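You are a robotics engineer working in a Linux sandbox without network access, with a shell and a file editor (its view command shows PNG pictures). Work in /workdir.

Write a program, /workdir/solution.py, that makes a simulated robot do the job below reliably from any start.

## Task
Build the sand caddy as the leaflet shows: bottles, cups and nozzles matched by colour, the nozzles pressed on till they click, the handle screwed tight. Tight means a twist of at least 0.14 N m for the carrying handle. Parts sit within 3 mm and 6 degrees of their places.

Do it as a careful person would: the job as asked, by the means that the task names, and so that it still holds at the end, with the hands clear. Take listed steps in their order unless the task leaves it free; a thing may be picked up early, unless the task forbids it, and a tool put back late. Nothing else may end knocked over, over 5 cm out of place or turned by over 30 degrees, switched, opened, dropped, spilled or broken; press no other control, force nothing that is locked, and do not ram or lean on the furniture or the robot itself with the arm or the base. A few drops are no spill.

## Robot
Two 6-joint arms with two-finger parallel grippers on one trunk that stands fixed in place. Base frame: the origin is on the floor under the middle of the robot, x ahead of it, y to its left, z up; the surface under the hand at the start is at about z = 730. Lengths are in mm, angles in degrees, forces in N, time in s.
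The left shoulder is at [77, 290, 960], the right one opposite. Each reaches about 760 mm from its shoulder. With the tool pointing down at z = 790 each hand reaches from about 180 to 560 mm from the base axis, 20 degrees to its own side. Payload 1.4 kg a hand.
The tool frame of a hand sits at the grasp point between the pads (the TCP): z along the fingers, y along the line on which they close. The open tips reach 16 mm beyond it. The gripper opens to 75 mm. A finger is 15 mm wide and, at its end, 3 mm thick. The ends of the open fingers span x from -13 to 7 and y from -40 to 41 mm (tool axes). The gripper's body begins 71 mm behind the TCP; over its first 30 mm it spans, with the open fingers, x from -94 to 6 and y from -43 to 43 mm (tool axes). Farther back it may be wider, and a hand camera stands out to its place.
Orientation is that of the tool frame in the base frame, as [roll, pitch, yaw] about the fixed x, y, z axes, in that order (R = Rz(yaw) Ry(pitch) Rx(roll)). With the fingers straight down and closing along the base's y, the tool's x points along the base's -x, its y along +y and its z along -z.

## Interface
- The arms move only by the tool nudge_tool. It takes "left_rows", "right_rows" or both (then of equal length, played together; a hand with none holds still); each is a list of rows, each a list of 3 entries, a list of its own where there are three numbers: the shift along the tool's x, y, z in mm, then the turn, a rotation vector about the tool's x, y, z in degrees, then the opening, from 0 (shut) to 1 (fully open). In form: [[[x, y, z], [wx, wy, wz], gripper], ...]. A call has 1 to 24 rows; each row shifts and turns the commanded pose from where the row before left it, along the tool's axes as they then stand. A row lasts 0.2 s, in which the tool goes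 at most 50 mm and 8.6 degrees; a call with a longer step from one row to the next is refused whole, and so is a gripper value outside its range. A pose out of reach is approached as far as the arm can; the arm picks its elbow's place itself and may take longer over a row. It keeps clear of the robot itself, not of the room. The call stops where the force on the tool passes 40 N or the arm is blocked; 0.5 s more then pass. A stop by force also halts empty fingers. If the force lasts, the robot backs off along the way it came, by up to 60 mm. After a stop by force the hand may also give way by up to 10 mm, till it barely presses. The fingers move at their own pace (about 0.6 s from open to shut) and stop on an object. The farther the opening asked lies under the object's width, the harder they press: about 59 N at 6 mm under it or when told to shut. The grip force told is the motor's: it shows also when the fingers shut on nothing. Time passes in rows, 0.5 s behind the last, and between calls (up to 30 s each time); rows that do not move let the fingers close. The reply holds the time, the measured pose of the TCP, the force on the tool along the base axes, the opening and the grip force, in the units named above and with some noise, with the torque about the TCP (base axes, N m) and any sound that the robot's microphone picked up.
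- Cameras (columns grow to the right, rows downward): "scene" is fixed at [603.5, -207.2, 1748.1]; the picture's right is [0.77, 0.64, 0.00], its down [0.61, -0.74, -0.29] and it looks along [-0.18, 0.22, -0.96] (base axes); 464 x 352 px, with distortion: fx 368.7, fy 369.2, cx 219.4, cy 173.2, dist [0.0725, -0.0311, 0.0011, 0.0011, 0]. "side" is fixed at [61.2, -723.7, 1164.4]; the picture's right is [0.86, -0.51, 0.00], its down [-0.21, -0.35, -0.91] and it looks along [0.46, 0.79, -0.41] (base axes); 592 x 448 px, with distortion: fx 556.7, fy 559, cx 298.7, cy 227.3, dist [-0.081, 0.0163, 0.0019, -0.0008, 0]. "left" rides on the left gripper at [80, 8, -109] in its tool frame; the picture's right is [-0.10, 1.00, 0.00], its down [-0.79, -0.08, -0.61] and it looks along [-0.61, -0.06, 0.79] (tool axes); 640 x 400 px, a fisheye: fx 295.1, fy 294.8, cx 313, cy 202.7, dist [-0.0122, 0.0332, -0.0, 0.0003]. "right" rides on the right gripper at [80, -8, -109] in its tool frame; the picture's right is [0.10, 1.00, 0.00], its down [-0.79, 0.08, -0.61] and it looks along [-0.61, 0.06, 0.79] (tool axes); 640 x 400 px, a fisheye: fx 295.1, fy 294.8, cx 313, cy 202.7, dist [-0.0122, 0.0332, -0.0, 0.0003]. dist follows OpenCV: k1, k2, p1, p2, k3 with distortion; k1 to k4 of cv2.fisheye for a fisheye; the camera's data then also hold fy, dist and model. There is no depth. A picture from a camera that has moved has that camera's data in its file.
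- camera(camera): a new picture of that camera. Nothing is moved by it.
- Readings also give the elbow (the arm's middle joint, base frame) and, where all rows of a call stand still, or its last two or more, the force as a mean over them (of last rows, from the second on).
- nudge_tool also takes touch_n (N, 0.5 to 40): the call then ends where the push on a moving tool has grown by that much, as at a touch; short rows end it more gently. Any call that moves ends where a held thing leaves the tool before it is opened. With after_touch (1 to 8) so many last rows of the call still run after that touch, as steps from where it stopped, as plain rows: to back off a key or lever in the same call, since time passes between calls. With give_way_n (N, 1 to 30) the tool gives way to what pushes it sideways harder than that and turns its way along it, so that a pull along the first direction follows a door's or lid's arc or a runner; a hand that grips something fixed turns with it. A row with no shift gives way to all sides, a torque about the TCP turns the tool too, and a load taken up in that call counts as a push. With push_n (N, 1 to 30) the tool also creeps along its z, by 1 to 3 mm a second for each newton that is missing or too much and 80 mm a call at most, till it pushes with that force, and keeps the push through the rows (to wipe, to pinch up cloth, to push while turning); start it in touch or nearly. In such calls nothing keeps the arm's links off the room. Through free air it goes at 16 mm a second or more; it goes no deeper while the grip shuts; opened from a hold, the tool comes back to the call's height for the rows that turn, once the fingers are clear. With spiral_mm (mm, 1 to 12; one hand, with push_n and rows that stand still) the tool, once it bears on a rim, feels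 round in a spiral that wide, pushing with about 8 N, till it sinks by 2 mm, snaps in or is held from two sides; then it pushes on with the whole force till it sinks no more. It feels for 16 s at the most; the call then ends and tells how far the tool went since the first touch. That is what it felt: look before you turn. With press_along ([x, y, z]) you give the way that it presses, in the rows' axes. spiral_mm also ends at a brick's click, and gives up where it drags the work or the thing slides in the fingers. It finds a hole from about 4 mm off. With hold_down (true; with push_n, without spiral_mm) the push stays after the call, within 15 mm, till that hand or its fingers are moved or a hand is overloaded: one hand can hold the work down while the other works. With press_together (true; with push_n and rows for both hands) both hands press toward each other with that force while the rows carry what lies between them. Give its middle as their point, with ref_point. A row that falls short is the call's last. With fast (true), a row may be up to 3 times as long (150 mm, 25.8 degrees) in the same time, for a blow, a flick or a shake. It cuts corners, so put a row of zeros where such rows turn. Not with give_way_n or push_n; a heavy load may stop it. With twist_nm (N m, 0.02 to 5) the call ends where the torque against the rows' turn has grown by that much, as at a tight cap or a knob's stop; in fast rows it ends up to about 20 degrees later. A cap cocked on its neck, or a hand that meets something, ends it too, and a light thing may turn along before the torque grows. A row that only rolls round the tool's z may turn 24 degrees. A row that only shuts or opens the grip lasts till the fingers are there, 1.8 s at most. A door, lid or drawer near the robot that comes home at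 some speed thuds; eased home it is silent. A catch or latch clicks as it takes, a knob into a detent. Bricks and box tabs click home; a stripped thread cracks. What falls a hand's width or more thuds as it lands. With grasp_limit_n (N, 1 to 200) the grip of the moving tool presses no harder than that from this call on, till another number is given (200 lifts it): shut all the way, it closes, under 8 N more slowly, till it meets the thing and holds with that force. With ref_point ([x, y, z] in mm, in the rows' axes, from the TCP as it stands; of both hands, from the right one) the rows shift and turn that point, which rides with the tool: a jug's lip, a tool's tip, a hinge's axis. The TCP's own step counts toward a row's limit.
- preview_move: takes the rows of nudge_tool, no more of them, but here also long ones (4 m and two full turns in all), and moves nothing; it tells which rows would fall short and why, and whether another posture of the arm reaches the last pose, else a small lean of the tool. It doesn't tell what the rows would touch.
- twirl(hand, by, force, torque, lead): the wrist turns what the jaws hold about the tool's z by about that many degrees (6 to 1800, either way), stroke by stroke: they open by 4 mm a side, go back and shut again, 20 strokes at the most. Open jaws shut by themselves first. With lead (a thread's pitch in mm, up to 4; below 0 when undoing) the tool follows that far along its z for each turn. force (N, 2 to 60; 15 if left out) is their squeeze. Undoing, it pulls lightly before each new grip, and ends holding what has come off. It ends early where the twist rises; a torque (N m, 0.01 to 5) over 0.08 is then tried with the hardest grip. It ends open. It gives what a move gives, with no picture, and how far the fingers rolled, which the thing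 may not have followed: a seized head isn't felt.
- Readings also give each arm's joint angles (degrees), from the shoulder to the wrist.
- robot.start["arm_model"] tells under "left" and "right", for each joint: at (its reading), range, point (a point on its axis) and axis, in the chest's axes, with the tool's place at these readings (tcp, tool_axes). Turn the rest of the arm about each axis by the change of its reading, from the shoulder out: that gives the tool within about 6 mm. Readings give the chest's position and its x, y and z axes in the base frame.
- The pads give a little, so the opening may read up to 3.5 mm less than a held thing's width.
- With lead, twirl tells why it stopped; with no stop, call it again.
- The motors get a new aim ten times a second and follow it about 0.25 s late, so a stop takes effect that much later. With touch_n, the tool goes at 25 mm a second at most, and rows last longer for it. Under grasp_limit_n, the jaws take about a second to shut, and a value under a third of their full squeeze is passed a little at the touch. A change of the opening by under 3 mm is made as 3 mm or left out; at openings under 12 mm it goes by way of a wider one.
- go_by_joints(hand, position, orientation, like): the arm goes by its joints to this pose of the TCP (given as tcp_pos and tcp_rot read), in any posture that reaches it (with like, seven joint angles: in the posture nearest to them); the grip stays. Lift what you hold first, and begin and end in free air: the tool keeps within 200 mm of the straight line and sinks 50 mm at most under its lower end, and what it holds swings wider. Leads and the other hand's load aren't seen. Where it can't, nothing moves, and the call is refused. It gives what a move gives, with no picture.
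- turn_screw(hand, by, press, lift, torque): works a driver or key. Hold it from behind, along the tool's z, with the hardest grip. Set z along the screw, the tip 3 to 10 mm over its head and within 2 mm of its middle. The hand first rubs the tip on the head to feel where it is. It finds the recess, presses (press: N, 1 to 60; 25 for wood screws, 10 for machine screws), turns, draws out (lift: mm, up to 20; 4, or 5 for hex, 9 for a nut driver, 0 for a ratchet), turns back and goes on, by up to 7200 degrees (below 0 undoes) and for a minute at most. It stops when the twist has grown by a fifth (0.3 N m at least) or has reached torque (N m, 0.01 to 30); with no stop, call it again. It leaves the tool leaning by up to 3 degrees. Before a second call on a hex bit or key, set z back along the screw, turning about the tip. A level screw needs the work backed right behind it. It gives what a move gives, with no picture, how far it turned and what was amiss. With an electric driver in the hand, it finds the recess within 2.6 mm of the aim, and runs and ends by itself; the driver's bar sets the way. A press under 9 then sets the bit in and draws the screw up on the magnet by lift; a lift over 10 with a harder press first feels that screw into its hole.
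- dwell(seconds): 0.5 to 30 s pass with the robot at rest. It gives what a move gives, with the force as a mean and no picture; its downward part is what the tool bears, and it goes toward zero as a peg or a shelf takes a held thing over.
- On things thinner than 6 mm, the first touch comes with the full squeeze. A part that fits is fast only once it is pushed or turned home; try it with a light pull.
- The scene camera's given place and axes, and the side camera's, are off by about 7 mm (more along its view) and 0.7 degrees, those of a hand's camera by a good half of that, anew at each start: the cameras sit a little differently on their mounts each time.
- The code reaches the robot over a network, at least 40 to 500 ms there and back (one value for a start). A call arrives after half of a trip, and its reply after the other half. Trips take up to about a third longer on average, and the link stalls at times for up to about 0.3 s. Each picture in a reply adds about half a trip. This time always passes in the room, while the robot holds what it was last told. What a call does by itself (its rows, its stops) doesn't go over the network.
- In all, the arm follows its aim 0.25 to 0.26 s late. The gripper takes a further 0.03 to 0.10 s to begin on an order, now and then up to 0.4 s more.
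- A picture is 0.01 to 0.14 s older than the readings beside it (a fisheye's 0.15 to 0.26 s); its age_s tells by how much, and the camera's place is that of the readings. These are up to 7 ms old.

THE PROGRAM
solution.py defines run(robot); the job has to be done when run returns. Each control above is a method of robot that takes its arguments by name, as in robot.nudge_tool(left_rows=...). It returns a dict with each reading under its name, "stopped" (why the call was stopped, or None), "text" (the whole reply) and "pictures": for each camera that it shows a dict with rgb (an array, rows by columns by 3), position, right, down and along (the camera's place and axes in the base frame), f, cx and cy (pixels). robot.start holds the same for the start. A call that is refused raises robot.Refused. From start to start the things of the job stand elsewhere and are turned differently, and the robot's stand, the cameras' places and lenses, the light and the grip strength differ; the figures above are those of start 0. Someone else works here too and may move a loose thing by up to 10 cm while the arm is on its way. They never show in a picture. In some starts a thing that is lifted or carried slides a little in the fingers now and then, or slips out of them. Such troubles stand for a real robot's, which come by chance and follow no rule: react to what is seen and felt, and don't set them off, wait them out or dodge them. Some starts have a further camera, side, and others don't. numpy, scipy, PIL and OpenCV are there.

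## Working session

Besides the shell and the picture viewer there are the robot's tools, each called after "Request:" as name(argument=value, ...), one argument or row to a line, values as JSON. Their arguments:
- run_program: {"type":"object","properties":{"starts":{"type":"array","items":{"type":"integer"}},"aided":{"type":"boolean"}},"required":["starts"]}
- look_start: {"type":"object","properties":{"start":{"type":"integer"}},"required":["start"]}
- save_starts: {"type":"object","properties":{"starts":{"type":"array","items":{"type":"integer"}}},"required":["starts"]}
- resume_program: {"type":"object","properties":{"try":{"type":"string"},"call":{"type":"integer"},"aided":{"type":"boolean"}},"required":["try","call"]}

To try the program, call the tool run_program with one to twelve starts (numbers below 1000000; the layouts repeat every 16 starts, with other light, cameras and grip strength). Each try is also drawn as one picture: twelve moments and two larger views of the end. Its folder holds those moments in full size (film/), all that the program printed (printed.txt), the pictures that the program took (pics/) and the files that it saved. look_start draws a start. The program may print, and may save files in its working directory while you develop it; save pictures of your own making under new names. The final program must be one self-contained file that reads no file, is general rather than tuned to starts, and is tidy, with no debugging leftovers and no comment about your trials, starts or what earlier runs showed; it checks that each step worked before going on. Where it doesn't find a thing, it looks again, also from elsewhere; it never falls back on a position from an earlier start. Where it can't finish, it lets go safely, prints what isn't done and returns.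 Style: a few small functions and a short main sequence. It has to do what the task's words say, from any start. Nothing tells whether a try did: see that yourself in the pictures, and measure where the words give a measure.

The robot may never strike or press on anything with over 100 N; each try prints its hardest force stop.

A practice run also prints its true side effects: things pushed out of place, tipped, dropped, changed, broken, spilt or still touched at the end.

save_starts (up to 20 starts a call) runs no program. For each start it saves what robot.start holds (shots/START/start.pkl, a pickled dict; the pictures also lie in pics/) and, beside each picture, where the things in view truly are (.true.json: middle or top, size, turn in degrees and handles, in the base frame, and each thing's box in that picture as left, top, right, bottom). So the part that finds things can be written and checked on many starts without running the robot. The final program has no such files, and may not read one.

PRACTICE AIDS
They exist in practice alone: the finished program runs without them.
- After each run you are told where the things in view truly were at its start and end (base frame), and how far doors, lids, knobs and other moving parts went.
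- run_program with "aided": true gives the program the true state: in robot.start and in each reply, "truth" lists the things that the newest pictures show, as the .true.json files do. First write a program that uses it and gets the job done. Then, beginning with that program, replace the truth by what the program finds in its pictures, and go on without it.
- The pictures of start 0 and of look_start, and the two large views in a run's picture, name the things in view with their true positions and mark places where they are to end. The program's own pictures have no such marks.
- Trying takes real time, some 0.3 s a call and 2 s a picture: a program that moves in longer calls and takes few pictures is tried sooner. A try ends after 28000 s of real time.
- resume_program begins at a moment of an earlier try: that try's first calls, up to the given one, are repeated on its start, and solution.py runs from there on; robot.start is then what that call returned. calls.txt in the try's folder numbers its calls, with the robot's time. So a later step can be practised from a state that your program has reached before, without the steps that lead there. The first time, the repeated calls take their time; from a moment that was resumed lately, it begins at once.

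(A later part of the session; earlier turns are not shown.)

```bash
cd /workdir && grep -v "   glide" runs/015_start0/dev.txt | cut -c1-230
```

```text
   !! 158 preview_move None ['every row is in reach']
   fit 1 call 160 purple nozzle:1.00/71 moved [ 0.31  1.02 -0.13] pass [ 0.   -0.06 -0.08] 0.0s
   !! 163 preview_move None ['every row is in reach']
   fit 2 call 165 purple nozzle:0.97/62 foot:0.85/209 moved [-0.77  0.26 -0.06 -0.59 -0.43  0.87  0.21 -0.18] pass [-0.01  0.1   0.04] 0.1s
LOWER purple nozzle call 168 aim [-0.   5.   8.8] at [0.46 5.73 7.32] sunk 0.59 lean 0.1 F [-0.4  0.6  5.9]
LOWER purple nozzle call 174 aim [0.  0.  8.8] at [1.97 0.42 8.01] sunk 0.04 lean 0.5 F [-1.3  0.1  5. ]
LOWER purple nozzle call 177 aim [0.  0.  8.8] at [1.6  0.73 8.03] sunk 0.11 lean 0.6 F [0.7 0.9 4.4]
LOWER purple nozzle call 180 aim [1.3 0.  8.8] at [ 3.53 -0.36  7.85] sunk 0.15 lean 0.7 F [-0.4 -0.6  5.3]
LOWER purple nozzle call 184 aim [-1.3 -0.   8.8] at [-0.02  0.46  6.5 ] sunk 1.88 lean 0.5 F [-0.3 -0.7  2.8]
   push [ -0.  -0. -10.] call 184 now at [-0.37  0.27  6.5 ] F [-0.3 -0.7  2.8] T [-0.02  0.05  0.01] open 23.8
   push [ -0.  -0. -16.] call 185 now at [-0.75 -0.17  4.34] F [0.1 0.4 7.1] T [-0.05  0.02 -0.01] open 23.8
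   push [ -0.  -0. -21.] call 186 now at [-1.13 -0.32  1.12] F [ 0.6  1.4 14.5] T [-0.05  0.01 -0.01] open 23.8
   !! 187 nudge_tool None ['heard: snap']
   fit 3 call 191 purple nozzle:0.98/48 foot:0.84/244 moved [ 0.86 -0.05 -0.77 -0.1   0.16 -1.03 -0.31  0.08] pass [ 0.05 -0.12  0.18] 0.1s
PLACED [ 0.82 -0.07 67.43 -0.1   0.16  0.  ] ([282.0, -13.0, 827.0], -56.0, 0, [812.0, 843.0]) ([282.0, -13.0, 782.0], -116.0, 0, [744.0, 821.0])
   !! 192 preview_move None ['every row is in reach']
   fit 4 call 194 blue nozzle:1.00/71 moved [-0.62  1.72 -0.17] pass [-0.02 -0.11 -0.11] 0.1s
   !! 199 preview_move None ['every row is in reach']
   fit 5 call 201 blue nozzle:1.00/59 foot:0.85/253 moved [ 0.07  0.23  0.42 -0.14 -0.01  0.48  0.31 -0.08] pass [-0.06  0.06 -0.27] 0.1s
LOWER blue nozzle call 207 aim [0.  5.  8.8] at [1.68 5.76 7.68] sunk 0.58 lean 0.7 F [-0.7  0.   3.6]
LOWER blue nozzle call 210 aim [0.  0.  8.8] at [ 1.56 -0.78  8.35] sunk -0.28 lean 0.5 F [-0.5 -0.9  4.9]
LOWER blue nozzle call 213 aim [0.  0.  8.8] at [ 2.29 -0.9   8.22] sunk -0.24 lean 0.6 F [0.  0.2 5.5]
LOWER blue nozzle call 216 aim [ 1.3 -0.   8.8] at [ 3.16 -0.03  8.22] sunk -0.32 lean 0.4 F [-0.2  0.9  6. ]
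LOWER blue nozzle call 222 aim [-1.3  0.   8.8] at [1.25 0.45 7.99] sunk 0.43 lean 0.7 F [ 0.  -0.6  2.5]
LOWER blue nozzle call 228 aim [0.  1.3 8.8] at [0.5  1.58 6.75] sunk 1.75 lean 0.3 F [ 0.9 -0.9  2. ]
   push [ -0.  -0. -10.] call 228 now at [-1.08  1.26  6.75] F [ 0.9 -0.9  2. ] T [-0.05  0.03  0.  ] open 23.8
   push [ -0.  -0. -16.] call 229 now at [-1.33  0.85  4.3 ] F [-0.3 -1.2  6.2] T [ 0.    0.01 -0.02] open 23.8
   push [ -0.  -0. -21.] call 230 now at [-1.84  0.42  1.45] F [-0.2 -0.3 13.5] T [-0.07  0.01 -0.02] open 23.8
   !! 231 nudge_tool None ['heard: snap']
   fit 6 call 235 blue nozzle:0.98/50 foot:0.82/255 moved [-0.26 -0.44 -0.3   0.14  0.33 -1.15  0.    0.04] pass [ 0.05 -0.11  0.02] 0.1s
PLACED [-0.35 -0.41 67.9   0.14  0.33  0.  ] ([272.0, 53.0, 827.0], -62.0, 0, [812.0, 843.0]) ([272.0, 53.0, 782.0], 49.0, 0, [744.0, 821.0])
   !! 236 preview_move None ['every row is in reach']
   fit 7 call 238 green nozzle:1.00/69 moved [ 0.19  3.05 -0.2 ] pass [ 0.01 -0.18 -0.13] 0.1s
   !! 241 preview_move None ['every row is in reach']
   fit 8 call 243 green nozzle:0.72/57 foot:0.70/214 moved [-0.29  0.13 -0.39 -0.25 -0.26  1.54  0.48 -0.02] pass [-0.02  0.18 -0.  ] 0.1s
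LOWER green nozzle call 249 aim [-0.   5.   8.8] at [1.57 5.47 8.36] sunk -0.10 lean 0.3 F [0.9 1.7 3.6]
LOWER green nozzle call 255 aim [0.  0.  8.8] at [ 1.21 -0.29  7.91] sunk 0.18 lean 0.5 F [1.2 0.5 4.7]
LOWER green nozzle call 258 aim [0.  0.  8.8] at [2.36 0.31 8.02] sunk 0.23 lean 0.4 F [0.6 0.  3.7]
LOWER green nozzle call 263 aim [1.3 0.  8.8] at [2.79 0.32 7.95] sunk 0.04 lean 0.5 F [1.7 1.4 5.4]
LOWER green nozzle call 269 aim [-1.3 -0.   8.8] at [-0.89  0.47  6.42] sunk 1.93 lean 0.4 F [1.  1.4 3. ]
   push [ -0.  -0. -10.] call 269 now at [-0.9  -0.44  6.42] F [1.  1.4 3. ] T [-0.05  0.    0.  ] open 23.8
   push [ -0.  -0. -16.] call 270 now at [-1.59 -0.8   3.75] F [0.3 0.4 7.3] T [-0.05  0.   -0.04] open 23.8
   push [ -0.  -0. -21.] call 271 now at [-2.03 -1.02  0.47] F [ 0.5 -1.  13. ] T [-0.03 -0.03  0.  ] open 23.8
   !! 272 nudge_tool None ['heard: snap']
   fit 9 call 276 green nozzle:1.00/46 foot:0.73/191 moved [ 0.19 -0.78 -0.99  0.02  0.19 -0.73  0.01  0.26] pass [ 0.04 -0.07  0.09] 0.1s
PLACED [ 0.14 -0.78 67.21  0.02  0.19  0.  ] ([330.0, 81.0, 827.0], -57.0, 0, [812.0, 843.0]) ([330.0, 81.0, 782.0], -171.0, 0, [744.0, 821.0])
   !! 277 preview_move None ['every row is in reach']
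   fit 10 call 279 yellow nozzle:1.00/86 moved [-0.79  0.21  0.09] pass [ 0.   -0.01  0.07] 0.1s
   !! 284 preview_move None ['every row is in reach']
   fit 11 call 286 yellow nozzle:0.96/67 foot:0.86/149 moved [ 0.33  0.35  0.78 -0.76  0.04  1.34 -0.25 -0.32] pass [-0.02  0.13  0.07] 0.1s
LOWER yellow nozzle call 292 aim [0.  5.  8.8] at [1.71 4.61 7.06] sunk 1.32 lean 0.6 F [-0.4 -0.4  2.8]
LOWER yellow nozzle call 295 aim [0.  0.  8.8] at [ 3.13 -0.8   8.53] sunk -0.21 lean 0.7 F [-0.7 -0.6  3.2]
LOWER yellow nozzle call 301 aim [0.  0.  8.8] at [3.46 0.1  9.06] sunk -0.81 lean 1.1 F [ 0.7 -1.2  3.7]
LOWER yellow nozzle call 307 aim [ 1.3 -0.   8.8] at [5.99 0.78 9.92] sunk -1.51 lean 1.1 F [0.4 0.5 2.6]
LOWER yellow nozzle call 313 aim [-1.3  0.   8.8] at [ 2.28 -0.38  8.61] sunk -0.30 lean 0.9 F [0.5 0.1 3.3]
LOWER yellow nozzle call 317 aim [-0.   1.3  8.8] at [2.21 2.29 8.4 ] sunk -0.16 lean 0.7 F [ 0.3 -1.4  3.7]
LOWER yellow nozzle call 320 aim [ 0.  -1.3  8.8] at [ 4.93 -2.58  9.45] sunk -1.14 lean 1.2 F [0.3 0.8 3.3]
   !! 322 preview_move None ['every row is in reach']
   fit 12 call 324 yellow nozzle:0.90/70 foot:0.84/146 moved [ 1.3   0.08 -0.67 -0.27  0.66  0.26  0.46  0.14] pass [0.14 0.04 0.19] 0.1s
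LOWER yellow nozzle call 330 aim [-0.   5.   8.8] at [6.12 4.14 8.77] sunk -0.86 lean 1.2 F [-0.8  0.8  5.9]
LOWER yellow nozzle call 336 aim [0.  0.  8.8] at [ 3.09 -0.29  6.94] sunk 1.17 lean 0.9 F [ 0.6 -0.8  4.6]
   push [ -0.  -0. -10.] call 336 now at [2.38 1.99 6.94] F [ 0.6 -0.8  4.6] T [-0.02  0.04  0.02] open 23.8
   push [ -0.  -0. -16.] call 337 now at [0.79 0.96 4.79] F [-0.2 -0.3  8.4] T [-0.04  0.1  -0.01] open 23.8
   push [ -0.  -0. -21.] call 338 now at [-0.62 -0.19  2.94] F [ 0.5  0.7 15.6] T [-0.01  0.14 -0.02] open 23.8
   push [ -0.  -0. -26.] call 339 now at [-3.03 -1.95  0.31] F [ 0.5  0.3 20.1] T [-0.04  0.18  0.02] open 23.8
   push [ -0.  -0. -30.] call 340 now at [-5.11 -2.91 -4.13] F [ 0.  -0.6 23.2] T [ 0.02  0.22 -0.01] open 23.8
   push [ -0.  -0. -33.] call 341 now at [-5.9  -3.36 -7.4 ] F [ 0.3 -0.7 28.1] T [0.01 0.19 0.01] open 23.8
   !! 342 nudge_tool stopped in row 4 (right hand): the arm was blocked; the commanded pose is now the measured one ['stops so far: 1', 'stopped in row 4 (right hand): the arm was blocked; the commanded pose is now the measured on
   !! 343 go_by_joints None ['stops so far: 1']
   push [ -0.  -0. -36.] call 343 now at [3.43 5.56 6.68] F [-1.1 -0.7 -0.7] T [0.01 0.   0.  ] open 23.8
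   !! 344 nudge_tool stopped in row 8 (right hand): the arm was blocked (hand on something outside); the commanded pose is now the measured one ['heard: snap', 'stops so far: 2', 'stopped in row 8 (right hand): the arm was blocked
   !! 345 go_by_joints None ['stops so far: 2']
   !! 346 nudge_tool None ['stops so far: 2']
   !! 347 nudge_tool None ['stops so far: 2']
   !! 348 nudge_tool None ['stops so far: 2']
   fit 13 call 349 yellow nozzle:0.96/67 foot:0.80/133 moved [ 0.13 -0.72  0.07  0.38  2.08 -0.83  0.1   0.07] pass [ 0.16 -0.09  0.22] 0.1s
PLACED [-0.43 -0.62 68.28  0.38  2.08  0.  ] ([377.0, 34.0, 828.0], -39.0, 3, [812.0, 845.0]) ([377.0, 34.0, 782.0], -115.0, 0, [744.0, 821.0])
   !! 350 preview_move None ['every row is in reach']
   !! 351 nudge_tool None ['stops so far: 2']
   fit 14 call 352 red nozzle:1.00/73 moved [0.29 0.47 0.02] pass [ 0.02 -0.01  0.01] 0.1s
   !! 353 nudge_tool None ['stops so far: 2']
   !! 354 nudge_tool None ['stops so far: 2']
   !! 355 nudge_tool None ['stops so far: 2']
   !! 356 nudge_tool None ['stops so far: 2']
   !! 357 preview_move None ['every row is in reach']
   !! 358 nudge_tool None ['stops so far: 2']
   fit 15 call 359 red nozzle:0.98/63 foot:0.89/231 moved [-0.07  0.24  0.71 -0.56 -0.    1.28 -1.16 -0.15] pass [-0.11  0.1  -0.02] 0.1s
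   !! 360 nudge_tool None ['stops so far: 2']
   !! 361 nudge_tool None ['stops so far: 2']
   !! 362 nudge_tool None ['stops so far: 2']
   !! 363 nudge_tool None ['stops so far: 2']
   !! 364 nudge_tool None ['stops so far: 2']
   !! 365 nudge_tool None ['stops so far: 2']
LOWER red nozzle call 365 aim [0.  5.  8.8] at [1.85 5.07 7.04] sunk 1.31 lean 0.7 F [-1.8 -1.2  3. ]
   !! 366 nudge_tool None ['stops so far: 2']
   !! 367 nudge_tool None ['stops so far: 2']
   !! 368 nudge_tool None ['stops so far: 2']
   !! 369 nudge_tool None ['stops so far: 2']
LOWER red nozzle call 369 aim [0.  0.  8.8] at [ 1.39 -0.39  8.05] sunk -0.06 lean 0.5 F [-0.6  0.4  5.4]
   !! 370 nudge_tool None ['stops so far: 2']
   !! 371 nudge_tool None ['stops so far: 2']
   !! 372 nudge_tool None ['stops so far: 2']
LOWER red nozzle call 372 aim [0.  0.  8.8] at [ 1.92 -0.19  8.03] sunk -0.10 lean 0.6 F [ 0.2 -0.5  5.8]
   !! 373 nudge_tool None ['stops so far: 2']
   !! 374 nudge_tool None ['stops so far: 2']
   !! 375 nudge_tool None ['stops so far: 2']
   !! 376 nudge_tool None ['stops so far: 2']
LOWER red nozzle call 376 aim [1.3 0.  8.8] at [1.37 0.45 8.04] sunk -0.18 lean 0.2 F [0.7 0.3 6.3]
   !! 377 nudge_tool None ['stops so far: 2']
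   !! 378 nudge_tool None ['stops so far: 2']
   !! 379 nudge_tool None ['stops so far: 2']
   !! 380 nudge_tool None ['stops so far: 2']
   !! 381 nudge_tool None ['stops so far: 2']
LOWER red nozzle call 381 aim [-1.3 -0.   8.8] at [2.63 0.14 8.23] sunk -0.13 lean 1.1 F [-0.3 -0.8  4.7]
   !! 382 nudge_tool None ['stops so far: 2']
   !! 383 nudge_tool None ['stops so far: 2']
   !! 384 nudge_tool None ['stops so far: 2']
   !! 385 nudge_tool None ['stops so far: 2']
   !! 386 nudge_tool None ['stops so far: 2']
   !! 387 nudge_tool None ['stops so far: 2']
LOWER red nozzle call 387 aim [0.  1.3 8.8] at [-0.68  1.43  5.64] sunk 2.71 lean 0.2 F [ 0.4 -0.5  3. ]
   push [ -0.  -0. -10.] call 387 now at [-1.47  0.59  5.64] F [ 0.4 -0.5  3. ] T [-0.02  0.   -0.02] open 23.8
   !! 388 nudge_tool None ['stops so far: 2']
   push [ -0.  -0. -16.] call 388 now at [-2.03  0.07  3.97] F [0.7 0.8 8.3] T [-0.07  0.03  0.  ] open 23.8
   !! 389 nudge_tool None ['stops so far: 2']
   push [ -0.  -0. -21.] call 389 now at [-2.27 -0.15  1.25] F [ 1.1  1.7 14.8] T [-0.07  0.02  0.  ] open 23.8
   !! 390 nudge_tool None ['heard: snap', 'stops so far: 2']
   !! 391 nudge_tool None ['stops so far: 2']
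   !! 392 nudge_tool None ['stops so far: 2']
   !! 393 nudge_tool None ['stops so far: 2']
   fit 16 call 394 red nozzle:0.94/50 foot:0.87/230 moved [-0.45 -0.61 -0.64  0.15  0.02 -0.52 -0.02  0.09] pass [ 0.05 -0.06  0.19] 0.1s
PLACED [-0.45 -0.57 67.56  0.15  0.02  0.  ] ([347.0, -24.0, 827.0], -95.0, 0, [812.0, 843.0]) ([347.0, -24.0, 782.0], -140.0, 0, [744.0, 821.0])
SAVED nozzles call 394 t 490.8
```

```bash
cd /workdir && ls && wc -l src/*.py && cat src/a_geometry.py src/b_vision.py
```

```text
__pycache__
build.py
cal0.pkl
cal1.pkl
cal_004_start12.pkl
cal_004_start8.pkl
core.py
dev.py
devlib.py
dump.py
edit.py
exp1.py
exp2.py
exp3.py
exp4.py
exp5.py
finger.pkl
geo.py
kin.py
mont.py
offline.py
pics
runs
shots
solution.py
src
src_v1
start0
t1.py
t10.py
t11.py
t12.py
t13.py
t14.py
t15.py
t16.py
t17.py
t18.py
t19.py
t2.py
t20.py
t21.py
t22.py
t23.py
t24.py
t3.py
t4.py
t5.py
t6.py
t7.py
t8.py
t9.py
vis0.py
vis1.py
  191 src/a_geometry.py
  224 src/b_vision.py
  199 src/c_arm.py
  151 src/d_scene.py
  110 src/e_handling.py
  155 src/f_task.py
 1030 total
"""Build the sand caddy: bottles into their cups, nozzles onto the bottles, the handle onto the stud.

Every part is a turned shape whose outline is fitted to the hand cameras' pictures. The same fits
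calibrate the arms, whose true poses differ from their readings. Lengths are in mm, angles in degrees.
"""
import cv2
import numpy as np
from numpy.linalg import inv, norm
from scipy.ndimage import gaussian_filter1d
from scipy.spatial.transform import Rotation

COLOURS = ["red", "yellow", "green", "blue", "purple"]  # the cups, anticlockwise
TABLE = 730.0
TRAY_FLOOR = TABLE + 4
CUP_RING, CUP_FLOOR, CUP_RIM = 56.0, 14.0, 31.4
STUD_TOP, COLLAR_TOP = 34.0, 21.0
SHOULDER, BOTTLE_TOP, HANDLE_TOP = 68.2, 77.0, 157.0
UP = np.array([0.0, 0.0, 1.0])


class Failure(Exception):
    """A step that could not be done."""


# ---------------------------------------------------------------- rigid motions

def pose(turn=(0, 0, 0), at=(0, 0, 0)):
    """A 4x4 pose from a rotation (vector or matrix) and a place."""
    turn = np.asarray(turn, float)
    result = np.eye(4)
    result[:3, :3] = turn if turn.ndim == 2 else cv2.Rodrigues(np.radians(turn))[0]
    result[:3, 3] = at
    return result


def step(change):
    """The pose of a shift and a rotation vector, given as six numbers."""
    return pose(change[3:], change[:3])


def change(motion):
    """The six numbers of a pose: the reverse of step."""
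    return np.r_[motion[:3, 3], Rotation.from_matrix(motion[:3, :3]).as_rotvec(degrees=True)]


def apply(motion, points):
    return np.asarray(points, float) @ motion[:3, :3].T + motion[:3, 3]


def shifted(start, by):
    return pose(at=by) @ start


def between(start, goal, part):
    return start @ step(change(inv(start) @ goal) * part)


def lean_of(upright):
    """How far a pose's z axis is from the vertical."""
    return np.degrees(np.arccos(np.clip(upright[2, 2], -1, 1)))


def pointing(heading, tilt, at=(0, 0, 0)):
    """A tool pose whose fingers point down, tilted forward along the heading."""
    return pose((0, 0, heading), at) @ pose((0, 180 - tilt, 0))


def heading_of(tool):
    return np.degrees(np.arctan2(-tool[0, 1], tool[1, 1]))


def block(low, high, spacing=16):
    """A grid of points that fills a box."""
    axes = [np.linspace(a, b, int((b - a) / spacing) + 2) for a, b in zip(low, high)]
    return np.stack(np.meshgrid(*axes), -1).reshape(-1, 3)


# ---------------------------------------------------------------- the parts

class Lathe:
    """A turned surface, from profile points (radius, height, paint of the face that starts there)."""

    def __init__(self, *profile):
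        self.points = np.array([point[:2] for point in profile], float)
        self.paints = np.array([point[2] for point in profile[:-1]], "U12")
        self.start, self.run = self.points[:-1], np.diff(self.points, axis=0)
        self.run[self.run[:, 1] == 0, 1] = 0.01
        self.middle = UP * (self.points[:, 1].min() + self.points[:, 1].max()) / 2
        self.reach = norm(self.points - self.middle[1:], axis=1).max()

    def hit(self, eye, rays):
        """For each ray, the distance (in ray lengths) to the surface and the paint there."""
        slope = np.where(np.abs(rays[:, 2:]) < 1e-6, 1e-6, rays[:, 2:])
        near, span = (self.start[:, 1] - eye[2]) / slope, self.run[:, 1] / slope
        p, q = eye[:2] + near[..., None] * rays[:, None, :2], span[..., None] * rays[:, None, :2]
        a = (q * q).sum(2) - self.run[:, 0] ** 2
        b = (p * q).sum(2) - self.start[:, 0] * self.run[:, 0]
        c = (p * p).sum(2) - self.start[:, 0] ** 2
        with np.errstate(all="ignore"):
            root = np.sqrt(b * b - a * c)
            along = np.stack([(root - b) / a, (-root - b) / a])
            depth = near + along * span
            depth = np.where((along >= 0) & (along <= 1) & (depth > 0), depth, np.inf).min(0)
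        return depth.min(1), self.paints[depth.argmin(1)]

    def lines(self, eye, spacing):
        """Points and tangents on every line that may show as an edge from the eye."""
        points, tangents = [], []
        facing = np.arctan2(eye[1], eye[0])
        for radius, height in self.points[self.points[:, 0] > 0]:
            angle = facing + np.linspace(0, 2 * np.pi, int(2 * np.pi * radius / spacing) + 4, endpoint=False)
            points.append(np.c_[radius * np.cos(angle), radius * np.sin(angle), np.full(len(angle), height)])
            tangents.append(np.c_[-np.sin(angle), np.cos(angle), 0 * angle])
        for (radius, height), (widen, rise) in zip(self.start, self.run):
            count = int(abs(rise) / spacing)
            cosine = (radius + widen / rise * (eye[2] - height)) / (norm(eye[:2]) + 1e-9)
            if count and abs(cosine) < 1:
                for angle in facing + np.arccos(cosine) * np.array([-1, 1]):
                    out = np.array([np.cos(angle), np.sin(angle), 0])
                    line = widen * out + rise * UP
                    points.append(radius * out + height * UP + np.outer((np.arange(count) + 0.5) / count, line))
                    tangents.append(np.tile(line / norm(line), (count, 1)))
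        return np.vstack(points), np.vstack(tangents)


class Thing:
    """A part of the caddy. Its place is relative to its carrier: a hand, another part or (None) the room."""

    def __init__(self, kind, colour, radius, height, surfaces):
        self.kind, self.colour, self.radius, self.height = kind, colour, radius, height
        self.name = kind if colour not in COLOURS else f"{colour} {kind}"
        self.paint = f"{colour} sand" if kind == "bottle" else colour
        self.surfaces = surfaces
        self.carrier, self.place = None, None
        self.base, self.home, self.entry = None, None, None  # what it goes on, its place there, how deep it goes on

    @property
    def pose(self):
        return self.place if self.carrier is None else self.carrier.pose @ self.place

    @property
    def seat(self):
        return (self.base.pose @ self.home)[:3, 3]

    def put(self, where, carrier=None):
        self.carrier, self.place = carrier, where if carrier is None else inv(carrier.pose) @ where


def cup_place(colour):
    """The middle of a cup's floor on the foot."""
    angle = np.radians(72 * COLOURS.index(colour))
    return pose(at=(CUP_RING * np.cos(angle), CUP_RING * np.sin(angle), CUP_FLOOR))


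def make_foot():
    rim = CUP_RIM - CUP_FLOOR
    cups = [(Lathe((21.05, 0, c), (21.05, rim, c), (17.75, rim, c), (17.75, 0, c)), cup_place(c)) for c in COLOURS]
    disc = Lathe((85, 0, "plain"), (85, CUP_FLOOR, "plain"), (11, CUP_FLOOR, "plain"), (11, COLLAR_TOP, "plain"),
                 (4, COLLAR_TOP, "plain"), (4, STUD_TOP, "plain"), (0, STUD_TOP, ""))
    return Thing("foot", None, 85, STUD_TOP, cups + [(disc, pose())])


def make_bottle(c):
    sand = f"{c} sand"
    shape = Lathe((0, 0, sand), (15.5, 0, sand), (16.4, 1, sand), (16.4, 59.6, "white"), (17, 63, "white"), (13, SHOULDER, "white"),
                  (9, SHOULDER, "white"), (9, 75, "white"), (7, BOTTLE_TOP, "white"), (0, BOTTLE_TOP, ""))
    return Thing("bottle", c, 17, BOTTLE_TOP, [(shape, pose())])


def make_nozzle(c):
    shape = Lathe((0, 0, c), (12.3, 0, c), (12.3, 11.7, c), (11, 13.2, c), (5.95, 13.2, c), (2.1, 31, c), (0, 31, ""))
    return Thing("nozzle", c, 12.5, 31, [(shape, pose())])


def make_handle():
    shape = Lathe((0, 0, "plain"), (11, 0, "plain"), (11, 14, "plain"), (10.5, 14, "wood"), (7.4, 29, "wood"), (7.4, 121, "wood"),
                  (11, 129, "wood"), (17, 133, "wood"), (17, 152, "wood"), (12, HANDLE_TOP, "wood"), (0, HANDLE_TOP, ""))
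    return Thing("handle", "wood", 17, HANDLE_TOP, [(shape, pose())])


def make_parts():
    """The foot, and the parts that go on it in the leaflet's order."""
    foot, handle = make_foot(), make_handle()
    bottles, nozzles = [make_bottle(c) for c in COLOURS[::-1]], [make_nozzle(c) for c in COLOURS[::-1]]
    for bottle, nozzle in zip(bottles, nozzles):
        bottle.base, bottle.home, bottle.entry = foot, cup_place(bottle.colour), CUP_RIM - CUP_FLOOR
        nozzle.base, nozzle.home, nozzle.entry = bottle, pose(at=UP * SHOULDER), BOTTLE_TOP - SHOULDER
    handle.base, handle.home, handle.entry = foot, pose(at=UP * COLLAR_TOP), STUD_TOP - COLLAR_TOP
    return foot, bottles, nozzles, handle


# ---------------------------------------------------------------- pictures

# paint: its direction in the plane of log(red / green) and log(blue / green), the tolerance, the least strength
PAINTS = {"red": (0, 22, 0.3), "yellow": (-82, 11, 0.5), "green": (-152, 18, 0.25), "blue": (120, 24, 0.22),
          "purple": (62, 24, 0.25), "wood": (-57, 18, 0.25), "red sand": (-3, 22, 0.2), "yellow sand": (-79, 12, 0.3),
          "green sand": (-138, 26, 0.16), "blue sand": (107, 24, 0.13), "purple sand": (58, 20, 0.15)}
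# a finger's outline in tool axes (y counts from its pad): down the outer side, round the tip, up the pad's far edge
FINGER = np.array([[8.39, 22.18, -54.76], [8.0, 8.73, -21.36], [7.75, 6.21, -14.6], [7.26, 2.62, 7.92], [7.6, 1.26, 12.3],
                   [4.9, 0, 15.02], [-5.29, 0, 15.23], [-17.5, 0, 1.72], [-32.47, 0, -22.28], [-49.64, 0, -47.31]])


def chroma(rgb):
    logs = np.log(np.maximum(rgb, 0) + 6)
    return logs[..., 0] - logs[..., 1], logs[..., 2] - logs[..., 1]


def likeness(rgb, paint):
    """How much colours look like a paint, from 0 to 1."""
    red, blue = chroma(rgb)
    hue, tolerance, strength = PAINTS[paint]
    off = (np.degrees(np.arctan2(blue, red)) - hue + 180) % 360 - 180
    return np.clip(2 - 1.2 * np.abs(off) / tolerance, 0, 1) * np.clip(2 * np.hypot(red, blue) / strength - 1, 0, 1)


def bounds(inner, outer, paint):
    """How much the colours on the two sides of an edge look like the border of a paint, from 0 to 1."""
    inside, outside = (red + 1j * blue for red, blue in (chroma(inner), chroma(outer)))
    if paint == "finger":
        return np.clip((105 - inner.max(2)) / 25, 0, 1) * (outer.sum(2) > 1.2 * inner.sum(2))
    if paint == "wood":
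        return likeness(inner, paint)
    if paint == "white":
        return np.clip(2.5 - abs(inside) / 0.07, 0, 1) * np.clip(0.5 + abs(outside) / 0.3, 0, 1)
    if paint.endswith("sand"):  # a bottle's glossy wall takes on some of the colour behind it
        hue, _, strength = PAINTS[paint]
        pure = 2.4 * strength * np.exp(1j * np.radians(hue))
        share = (inside - outside) * np.conj(pure - outside) / (abs(pure - outside) + 0.05) / abs(pure)
        tinted = np.clip(8 * (inside / pure).real, 0, 1) * np.clip(4 - 4 * (outside / pure).real, 0, 1)
        return tinted * np.clip(5 * share.real - 0.5, 0, 1) * np.clip(3 - abs(np.angle(share, deg=True)) / 15, 0, 1)
    as_strong = np.clip(2 * abs(outside) / (abs(inside) + 1e-6) - 0.6, 0, 1)
    return likeness(inner, paint) * (1 - 0.9 * likeness(outer, paint) * as_strong)


def balanced(rgb):
    """The picture without its colour cast, judged by its grey things."""
    sample = cv2.GaussianBlur(rgb, (0, 0), 1.5)[::3, ::3].reshape(-1, 3)
    tints = np.stack(chroma(sample[(sample.max(1) > 30) & (sample.max(1) < 245)]), 1)
    cast = np.zeros(2)
    for window in (0.2, 0.14, 0.1, 0.07, 0.07):
        grey = tints[norm(tints - cast, axis=1) < window]
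        cast = grey.mean(0) if len(grey) else cast
    return rgb / np.exp([cast[0], 0, cast[1]]).astype(np.float32)


class Picture:
    """A hand camera's picture. Points and rays are in the camera's frame."""

    def __init__(self, data):
        self.rgb = balanced(np.asarray(data["rgb"], np.float32))
        self.focal, self.centre = np.array([data["f"], data["fy"]]), np.array([data["cx"], data["cy"]])
        self.lens = np.array(data["dist"], float)
        self.clear = np.zeros(self.rgb.shape[:2], np.uint8)
        cv2.circle(self.clear, tuple(int(c) for c in self.centre), int(1.12 * self.focal[0]), 1, -1)
        self.clear[:4] = self.clear[-4:] = self.clear[:, :4] = self.clear[:, -4:] = 0

    def pixels(self, points):
        out = np.maximum(norm(points[..., :2], axis=-1), 1e-9)
        angle = np.arctan2(out, points[..., 2])
        bent = angle * np.polyval([*self.lens[::-1], 1], angle * angle)
        return points[..., :2] * (bent / out)[..., None] * self.focal + self.centre

    def ray(self, pixel):
        flat = (np.asarray(pixel) - self.centre) / self.focal
        angles = np.linspace(0, 1.5, 300)
        angle = np.interp(norm(flat), angles * np.polyval([*self.lens[::-1], 1], angles ** 2), angles)
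        return np.r_[flat / (norm(flat) + 1e-9) * np.sin(angle), np.cos(angle)]

    def sample(self, pixels, image=None):
        """The picture's (or another layer's) values at a grid of pixels."""
        pixels = pixels.astype(np.float32)
        return cv2.remap(self.rgb if image is None else image, pixels[..., 0], pixels[..., 1], cv2.INTER_LINEAR)

    def shows(self, pixels):
        return self.sample(pixels[None], self.clear)[0] > 0 if len(pixels) else np.zeros(0, bool)

    def hide_gripper(self, tool, opening):
        body = [[8, y, -60] for y in (-70, -35, 0, 35, 70)] + [[30, y, -110] for y in (70, 0, -70)]
        finger = np.vstack([[8, 32, -64], FINGER, [-85, 0, -62], [8, 0, -75]]) + [0, opening / 2, 0]
        for corners in (np.array(body), finger, finger * [1, -1, 1]):
            shape = self.pixels(apply(tool, corners)).round().astype(np.int32)
            cv2.fillPoly(self.clear, [shape], 0)
            cv2.polylines(self.clear, [shape], True, 0, 5)

    def blobs(self, paint):
        """The middles and areas of the patches of a paint, largest first."""
        mask = (likeness(cv2.GaussianBlur(self.rgb, (0, 0), 1), paint) > 0.7).astype(np.uint8) & self.clear
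        _, _, stats, middles = cv2.connectedComponentsWithStats(mask)
        found = sorted(zip(middles[1:], stats[1:, cv2.CC_STAT_AREA]), key=lambda blob: -blob[1])
        return [blob for blob in found if blob[1] >= 15]

    def edges(self, pixels, normals, paints, reach):
        """How far along each normal the edge of its paint lies, and how clear that edge is (0 to 1)."""
        offsets = np.arange(-round(reach) - 4, round(reach) + 4.01, 0.5)
        line = pixels[:, None] + offsets[:, None] * normals[:, None]
        across = normals[:, None, ::-1] * [1, -1]
        colours = sum(self.sample(line + side * across) for side in (-1, 0, 1)) / 3
        vivid = colours - 0.6 * colours.mean(2, keepdims=True)
        slope = 2 * norm(gaussian_filter1d(vivid, 1.6, axis=1, order=1, mode="nearest"), axis=2)
        smooth = gaussian_filter1d(colours, 1.5, axis=1, mode="nearest")
        inner, outer = smooth[:, 4:-12], smooth[:, 13:-3]
        fitting = np.zeros(inner.shape[:2])
        for paint in set(paints):
            fitting[paints == paint] = bounds(inner[paints == paint], outer[paints == paint], paint)
        before, here, after, offsets = slope[:, 7:-9], slope[:, 8:-8], slope[:, 9:-7], offsets[8:-8]
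        score = np.sqrt(here) * fitting * (here >= before) * (here > after) * (1 - 0.4 * (offsets / reach) ** 2)
        best = np.arange(len(score)), score.argmax(1)
        finer = 0.25 * (before - after)[best] / np.minimum((before - 2 * here + after)[best], -1e-6)
        found = (score[best] > 0) & (fitting[best] > 0.4) & (here[best] > 2.5)
        return np.where(found, offsets[best[1]] + finer, 0), found * np.clip(here[best] / 8, 0, 1)


def sand_colour(picture, bottle):
    """The colour of the sand in a bottle at a pose, allowing for the ground that its wall mirrors; None if hidden."""
    eye, tints = inv(bottle)[:3, 3], []
    for radius, heights, arc in ((16.4, (53, 55, 57), 0.8), (32, (0,), 1.8)):
        angles = np.arctan2(eye[1], eye[0]) + np.linspace(-arc, arc, 11)
        pixels = picture.pixels(apply(bottle, [(radius * np.cos(a), radius * np.sin(a), z) for a in angles for z in heights]))
        if picture.shows(pixels).mean() < 0.4:
            return None
        tints.append(complex(*chroma(np.median(picture.sample(pixels[None])[0, picture.shows(pixels)], axis=0))))
    return max(COLOURS, key=lambda c: ((tints[0] - 0.4 * tints[1]) * np.exp(-1j * np.radians(PAINTS[f"{c} sand"][0]))).real)


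def cast(scene, rays):
    """What rays from the camera meet in a scene {thing: pose}: its number in the scene, the paint and the depth."""
    who, paints, depths = np.full(len(rays), -1), np.full(len(rays), "", "U12"), np.full(len(rays), np.inf)
    for number, (thing, where) in enumerate(scene.items()):
        for lathe, offset in thing.surfaces:
            near = np.flatnonzero(norm(np.cross(rays, apply(where @ offset, lathe.middle)), axis=1)
                                  < lathe.reach * norm(rays, axis=1))
            if len(near):
                back = inv(where @ offset)
                depth, paint = lathe.hit(back[:3, 3], rays[near] @ back[:3, :3].T)
                first = depth < depths[near]
                who[near[first]], paints[near[first]], depths[near[first]] = number, paint[first], depth[first]
    return who, paints, depths


def outline(picture, scene, thing):
    """The visible borders of a thing's paints: points (in its frame), their pixels' outward normals, the paints."""
    where, number = scene[thing], list(scene).index(thing)
    points, tangents = [], []
    for lathe, offset in thing.surfaces:
        if set(lathe.paints) != {"plain"}:
            on, along = lathe.lines(inv(where @ offset)[:3, 3], np.clip(norm(where[:3, 3]) / 110, 1.2, 4))
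            points.append(apply(offset, on))
            tangents.append(along @ (where @ offset)[:3, :3].T)
    points, tangents = np.vstack(points), np.vstack(tangents)
    seen = apply(where, points)
    side = np.cross(seen, tangents)
    side /= norm(side, axis=1, keepdims=True) + 1e-9
    (who_a, paint_a, depth_a), (who_b, paint_b, depth_b) = cast(scene, seen - 0.03 * side), cast(scene, seen + 0.03 * side)
    own_a = (who_a == number) & (paint_a != "plain") & (np.abs(depth_a - 1) < 0.03)
    own_b = (who_b == number) & (paint_b != "plain") & (np.abs(depth_b - 1) < 0.03)
    own_a &= ~(own_b & (paint_a == "white"))
    pixels = picture.pixels(seen)
    normals = (picture.pixels(seen + 0.1 * tangents) - pixels)[:, ::-1] * [1, -1]
    normals /= norm(normals, axis=1, keepdims=True) + 1e-12
    outward = ((picture.pixels(seen + 0.1 * side) - pixels) * normals).sum(1) * np.where(own_a, 1, -1)
    differ = paint_a.astype("U3") != paint_b.astype("U3")  # a cup and the sand of its colour look too much alike
    keep = differ & (own_a | own_b) & picture.shows(pixels)
    return points[keep], (normals * np.sign(outward)[:, None])[keep], np.where(own_a, paint_a, paint_b)[keep]


def fit(picture, borders, locate, mean, covariance, reaches):
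    """Find the unknowns that lay borders on the picture's edges.

    borders(x) lists groups of (points, normals, paints); locate(x) gives each group's pose in the camera's frame.
    Returns the unknowns, their covariance and, for each group, how many points show and how many lie on an edge.
    """
    x, prior = mean.copy(), inv(covariance)
    for reach in reaches:
        groups = borders(x)
        normals, paints = np.vstack([group[1] for group in groups]), np.concatenate([group[2] for group in groups])
        if not len(paints):
            return mean, covariance, [(0, 0)] * len(groups)

        def pixels(at):
            return picture.pixels(np.vstack([apply(where, group[0]) for where, group in zip(locate(at), groups)]))

        here = pixels(x)
        offsets, clarity = picture.edges(here, normals, paints, reach)
        slopes = np.array([((pixels(x + 0.01 * unit) - here) * normals).sum(1) / 0.01 for unit in np.eye(len(x))]).T
        move = np.zeros(len(x))
        for scale in reach * np.array([1, 0.5, 0.3, 0.3]):
            weights = clarity / (1 + ((slopes @ move - offsets) / scale) ** 2) ** 2 / (1.5 * scale) ** 2
            information = slopes.T @ (slopes * weights[:, None]) + prior
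            move = np.linalg.solve(information, slopes.T @ (weights * offsets) + prior @ (mean - x))
        x = x + move
    on_edge = (clarity > 0) & (np.abs(slopes @ move - offsets) < 1.1)
    parts = np.split(on_edge, np.cumsum([len(group[0]) for group in groups])[:-1])
    return x, inv(information), [(len(part), int(part.sum())) for part in parts]


def find_mount(picture, mount, opening):
    """The camera's true pose in the tool's frame, from the fingers' outline in its picture."""
    ends = FINGER + [0, opening / 2, 0]
    points = np.linspace(ends[:-1], ends[1:], 15)[1::2].reshape(-1, 3)
    tangents = np.tile(np.diff(ends, axis=0), (7, 1))
    points, tangents = np.vstack([points, points * [1, -1, 1]]), np.vstack([tangents, tangents * [-1, 1, -1]])

    def locate(x):
        return [inv(mount @ step(x))]

    def borders(x):
        seen, further = (picture.pixels(apply(locate(x)[0], points + part * tangents)) for part in (0, 0.01))
        normals = (further - seen)[:, ::-1] * [-1, 1]
        return [(points, normals / norm(normals, axis=1, keepdims=True), np.full(len(points), "finger"))]

    spread = np.diag(np.square([2, 2, 5, 0.3, 0.3, 0.3]))
    x, _, [(shown, matched)] = fit(picture, borders, locate, np.zeros(6), spread, (22, 16, 12, 8, 5, 3, 2, 2))
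    return mount @ step(x), matched / shown
```

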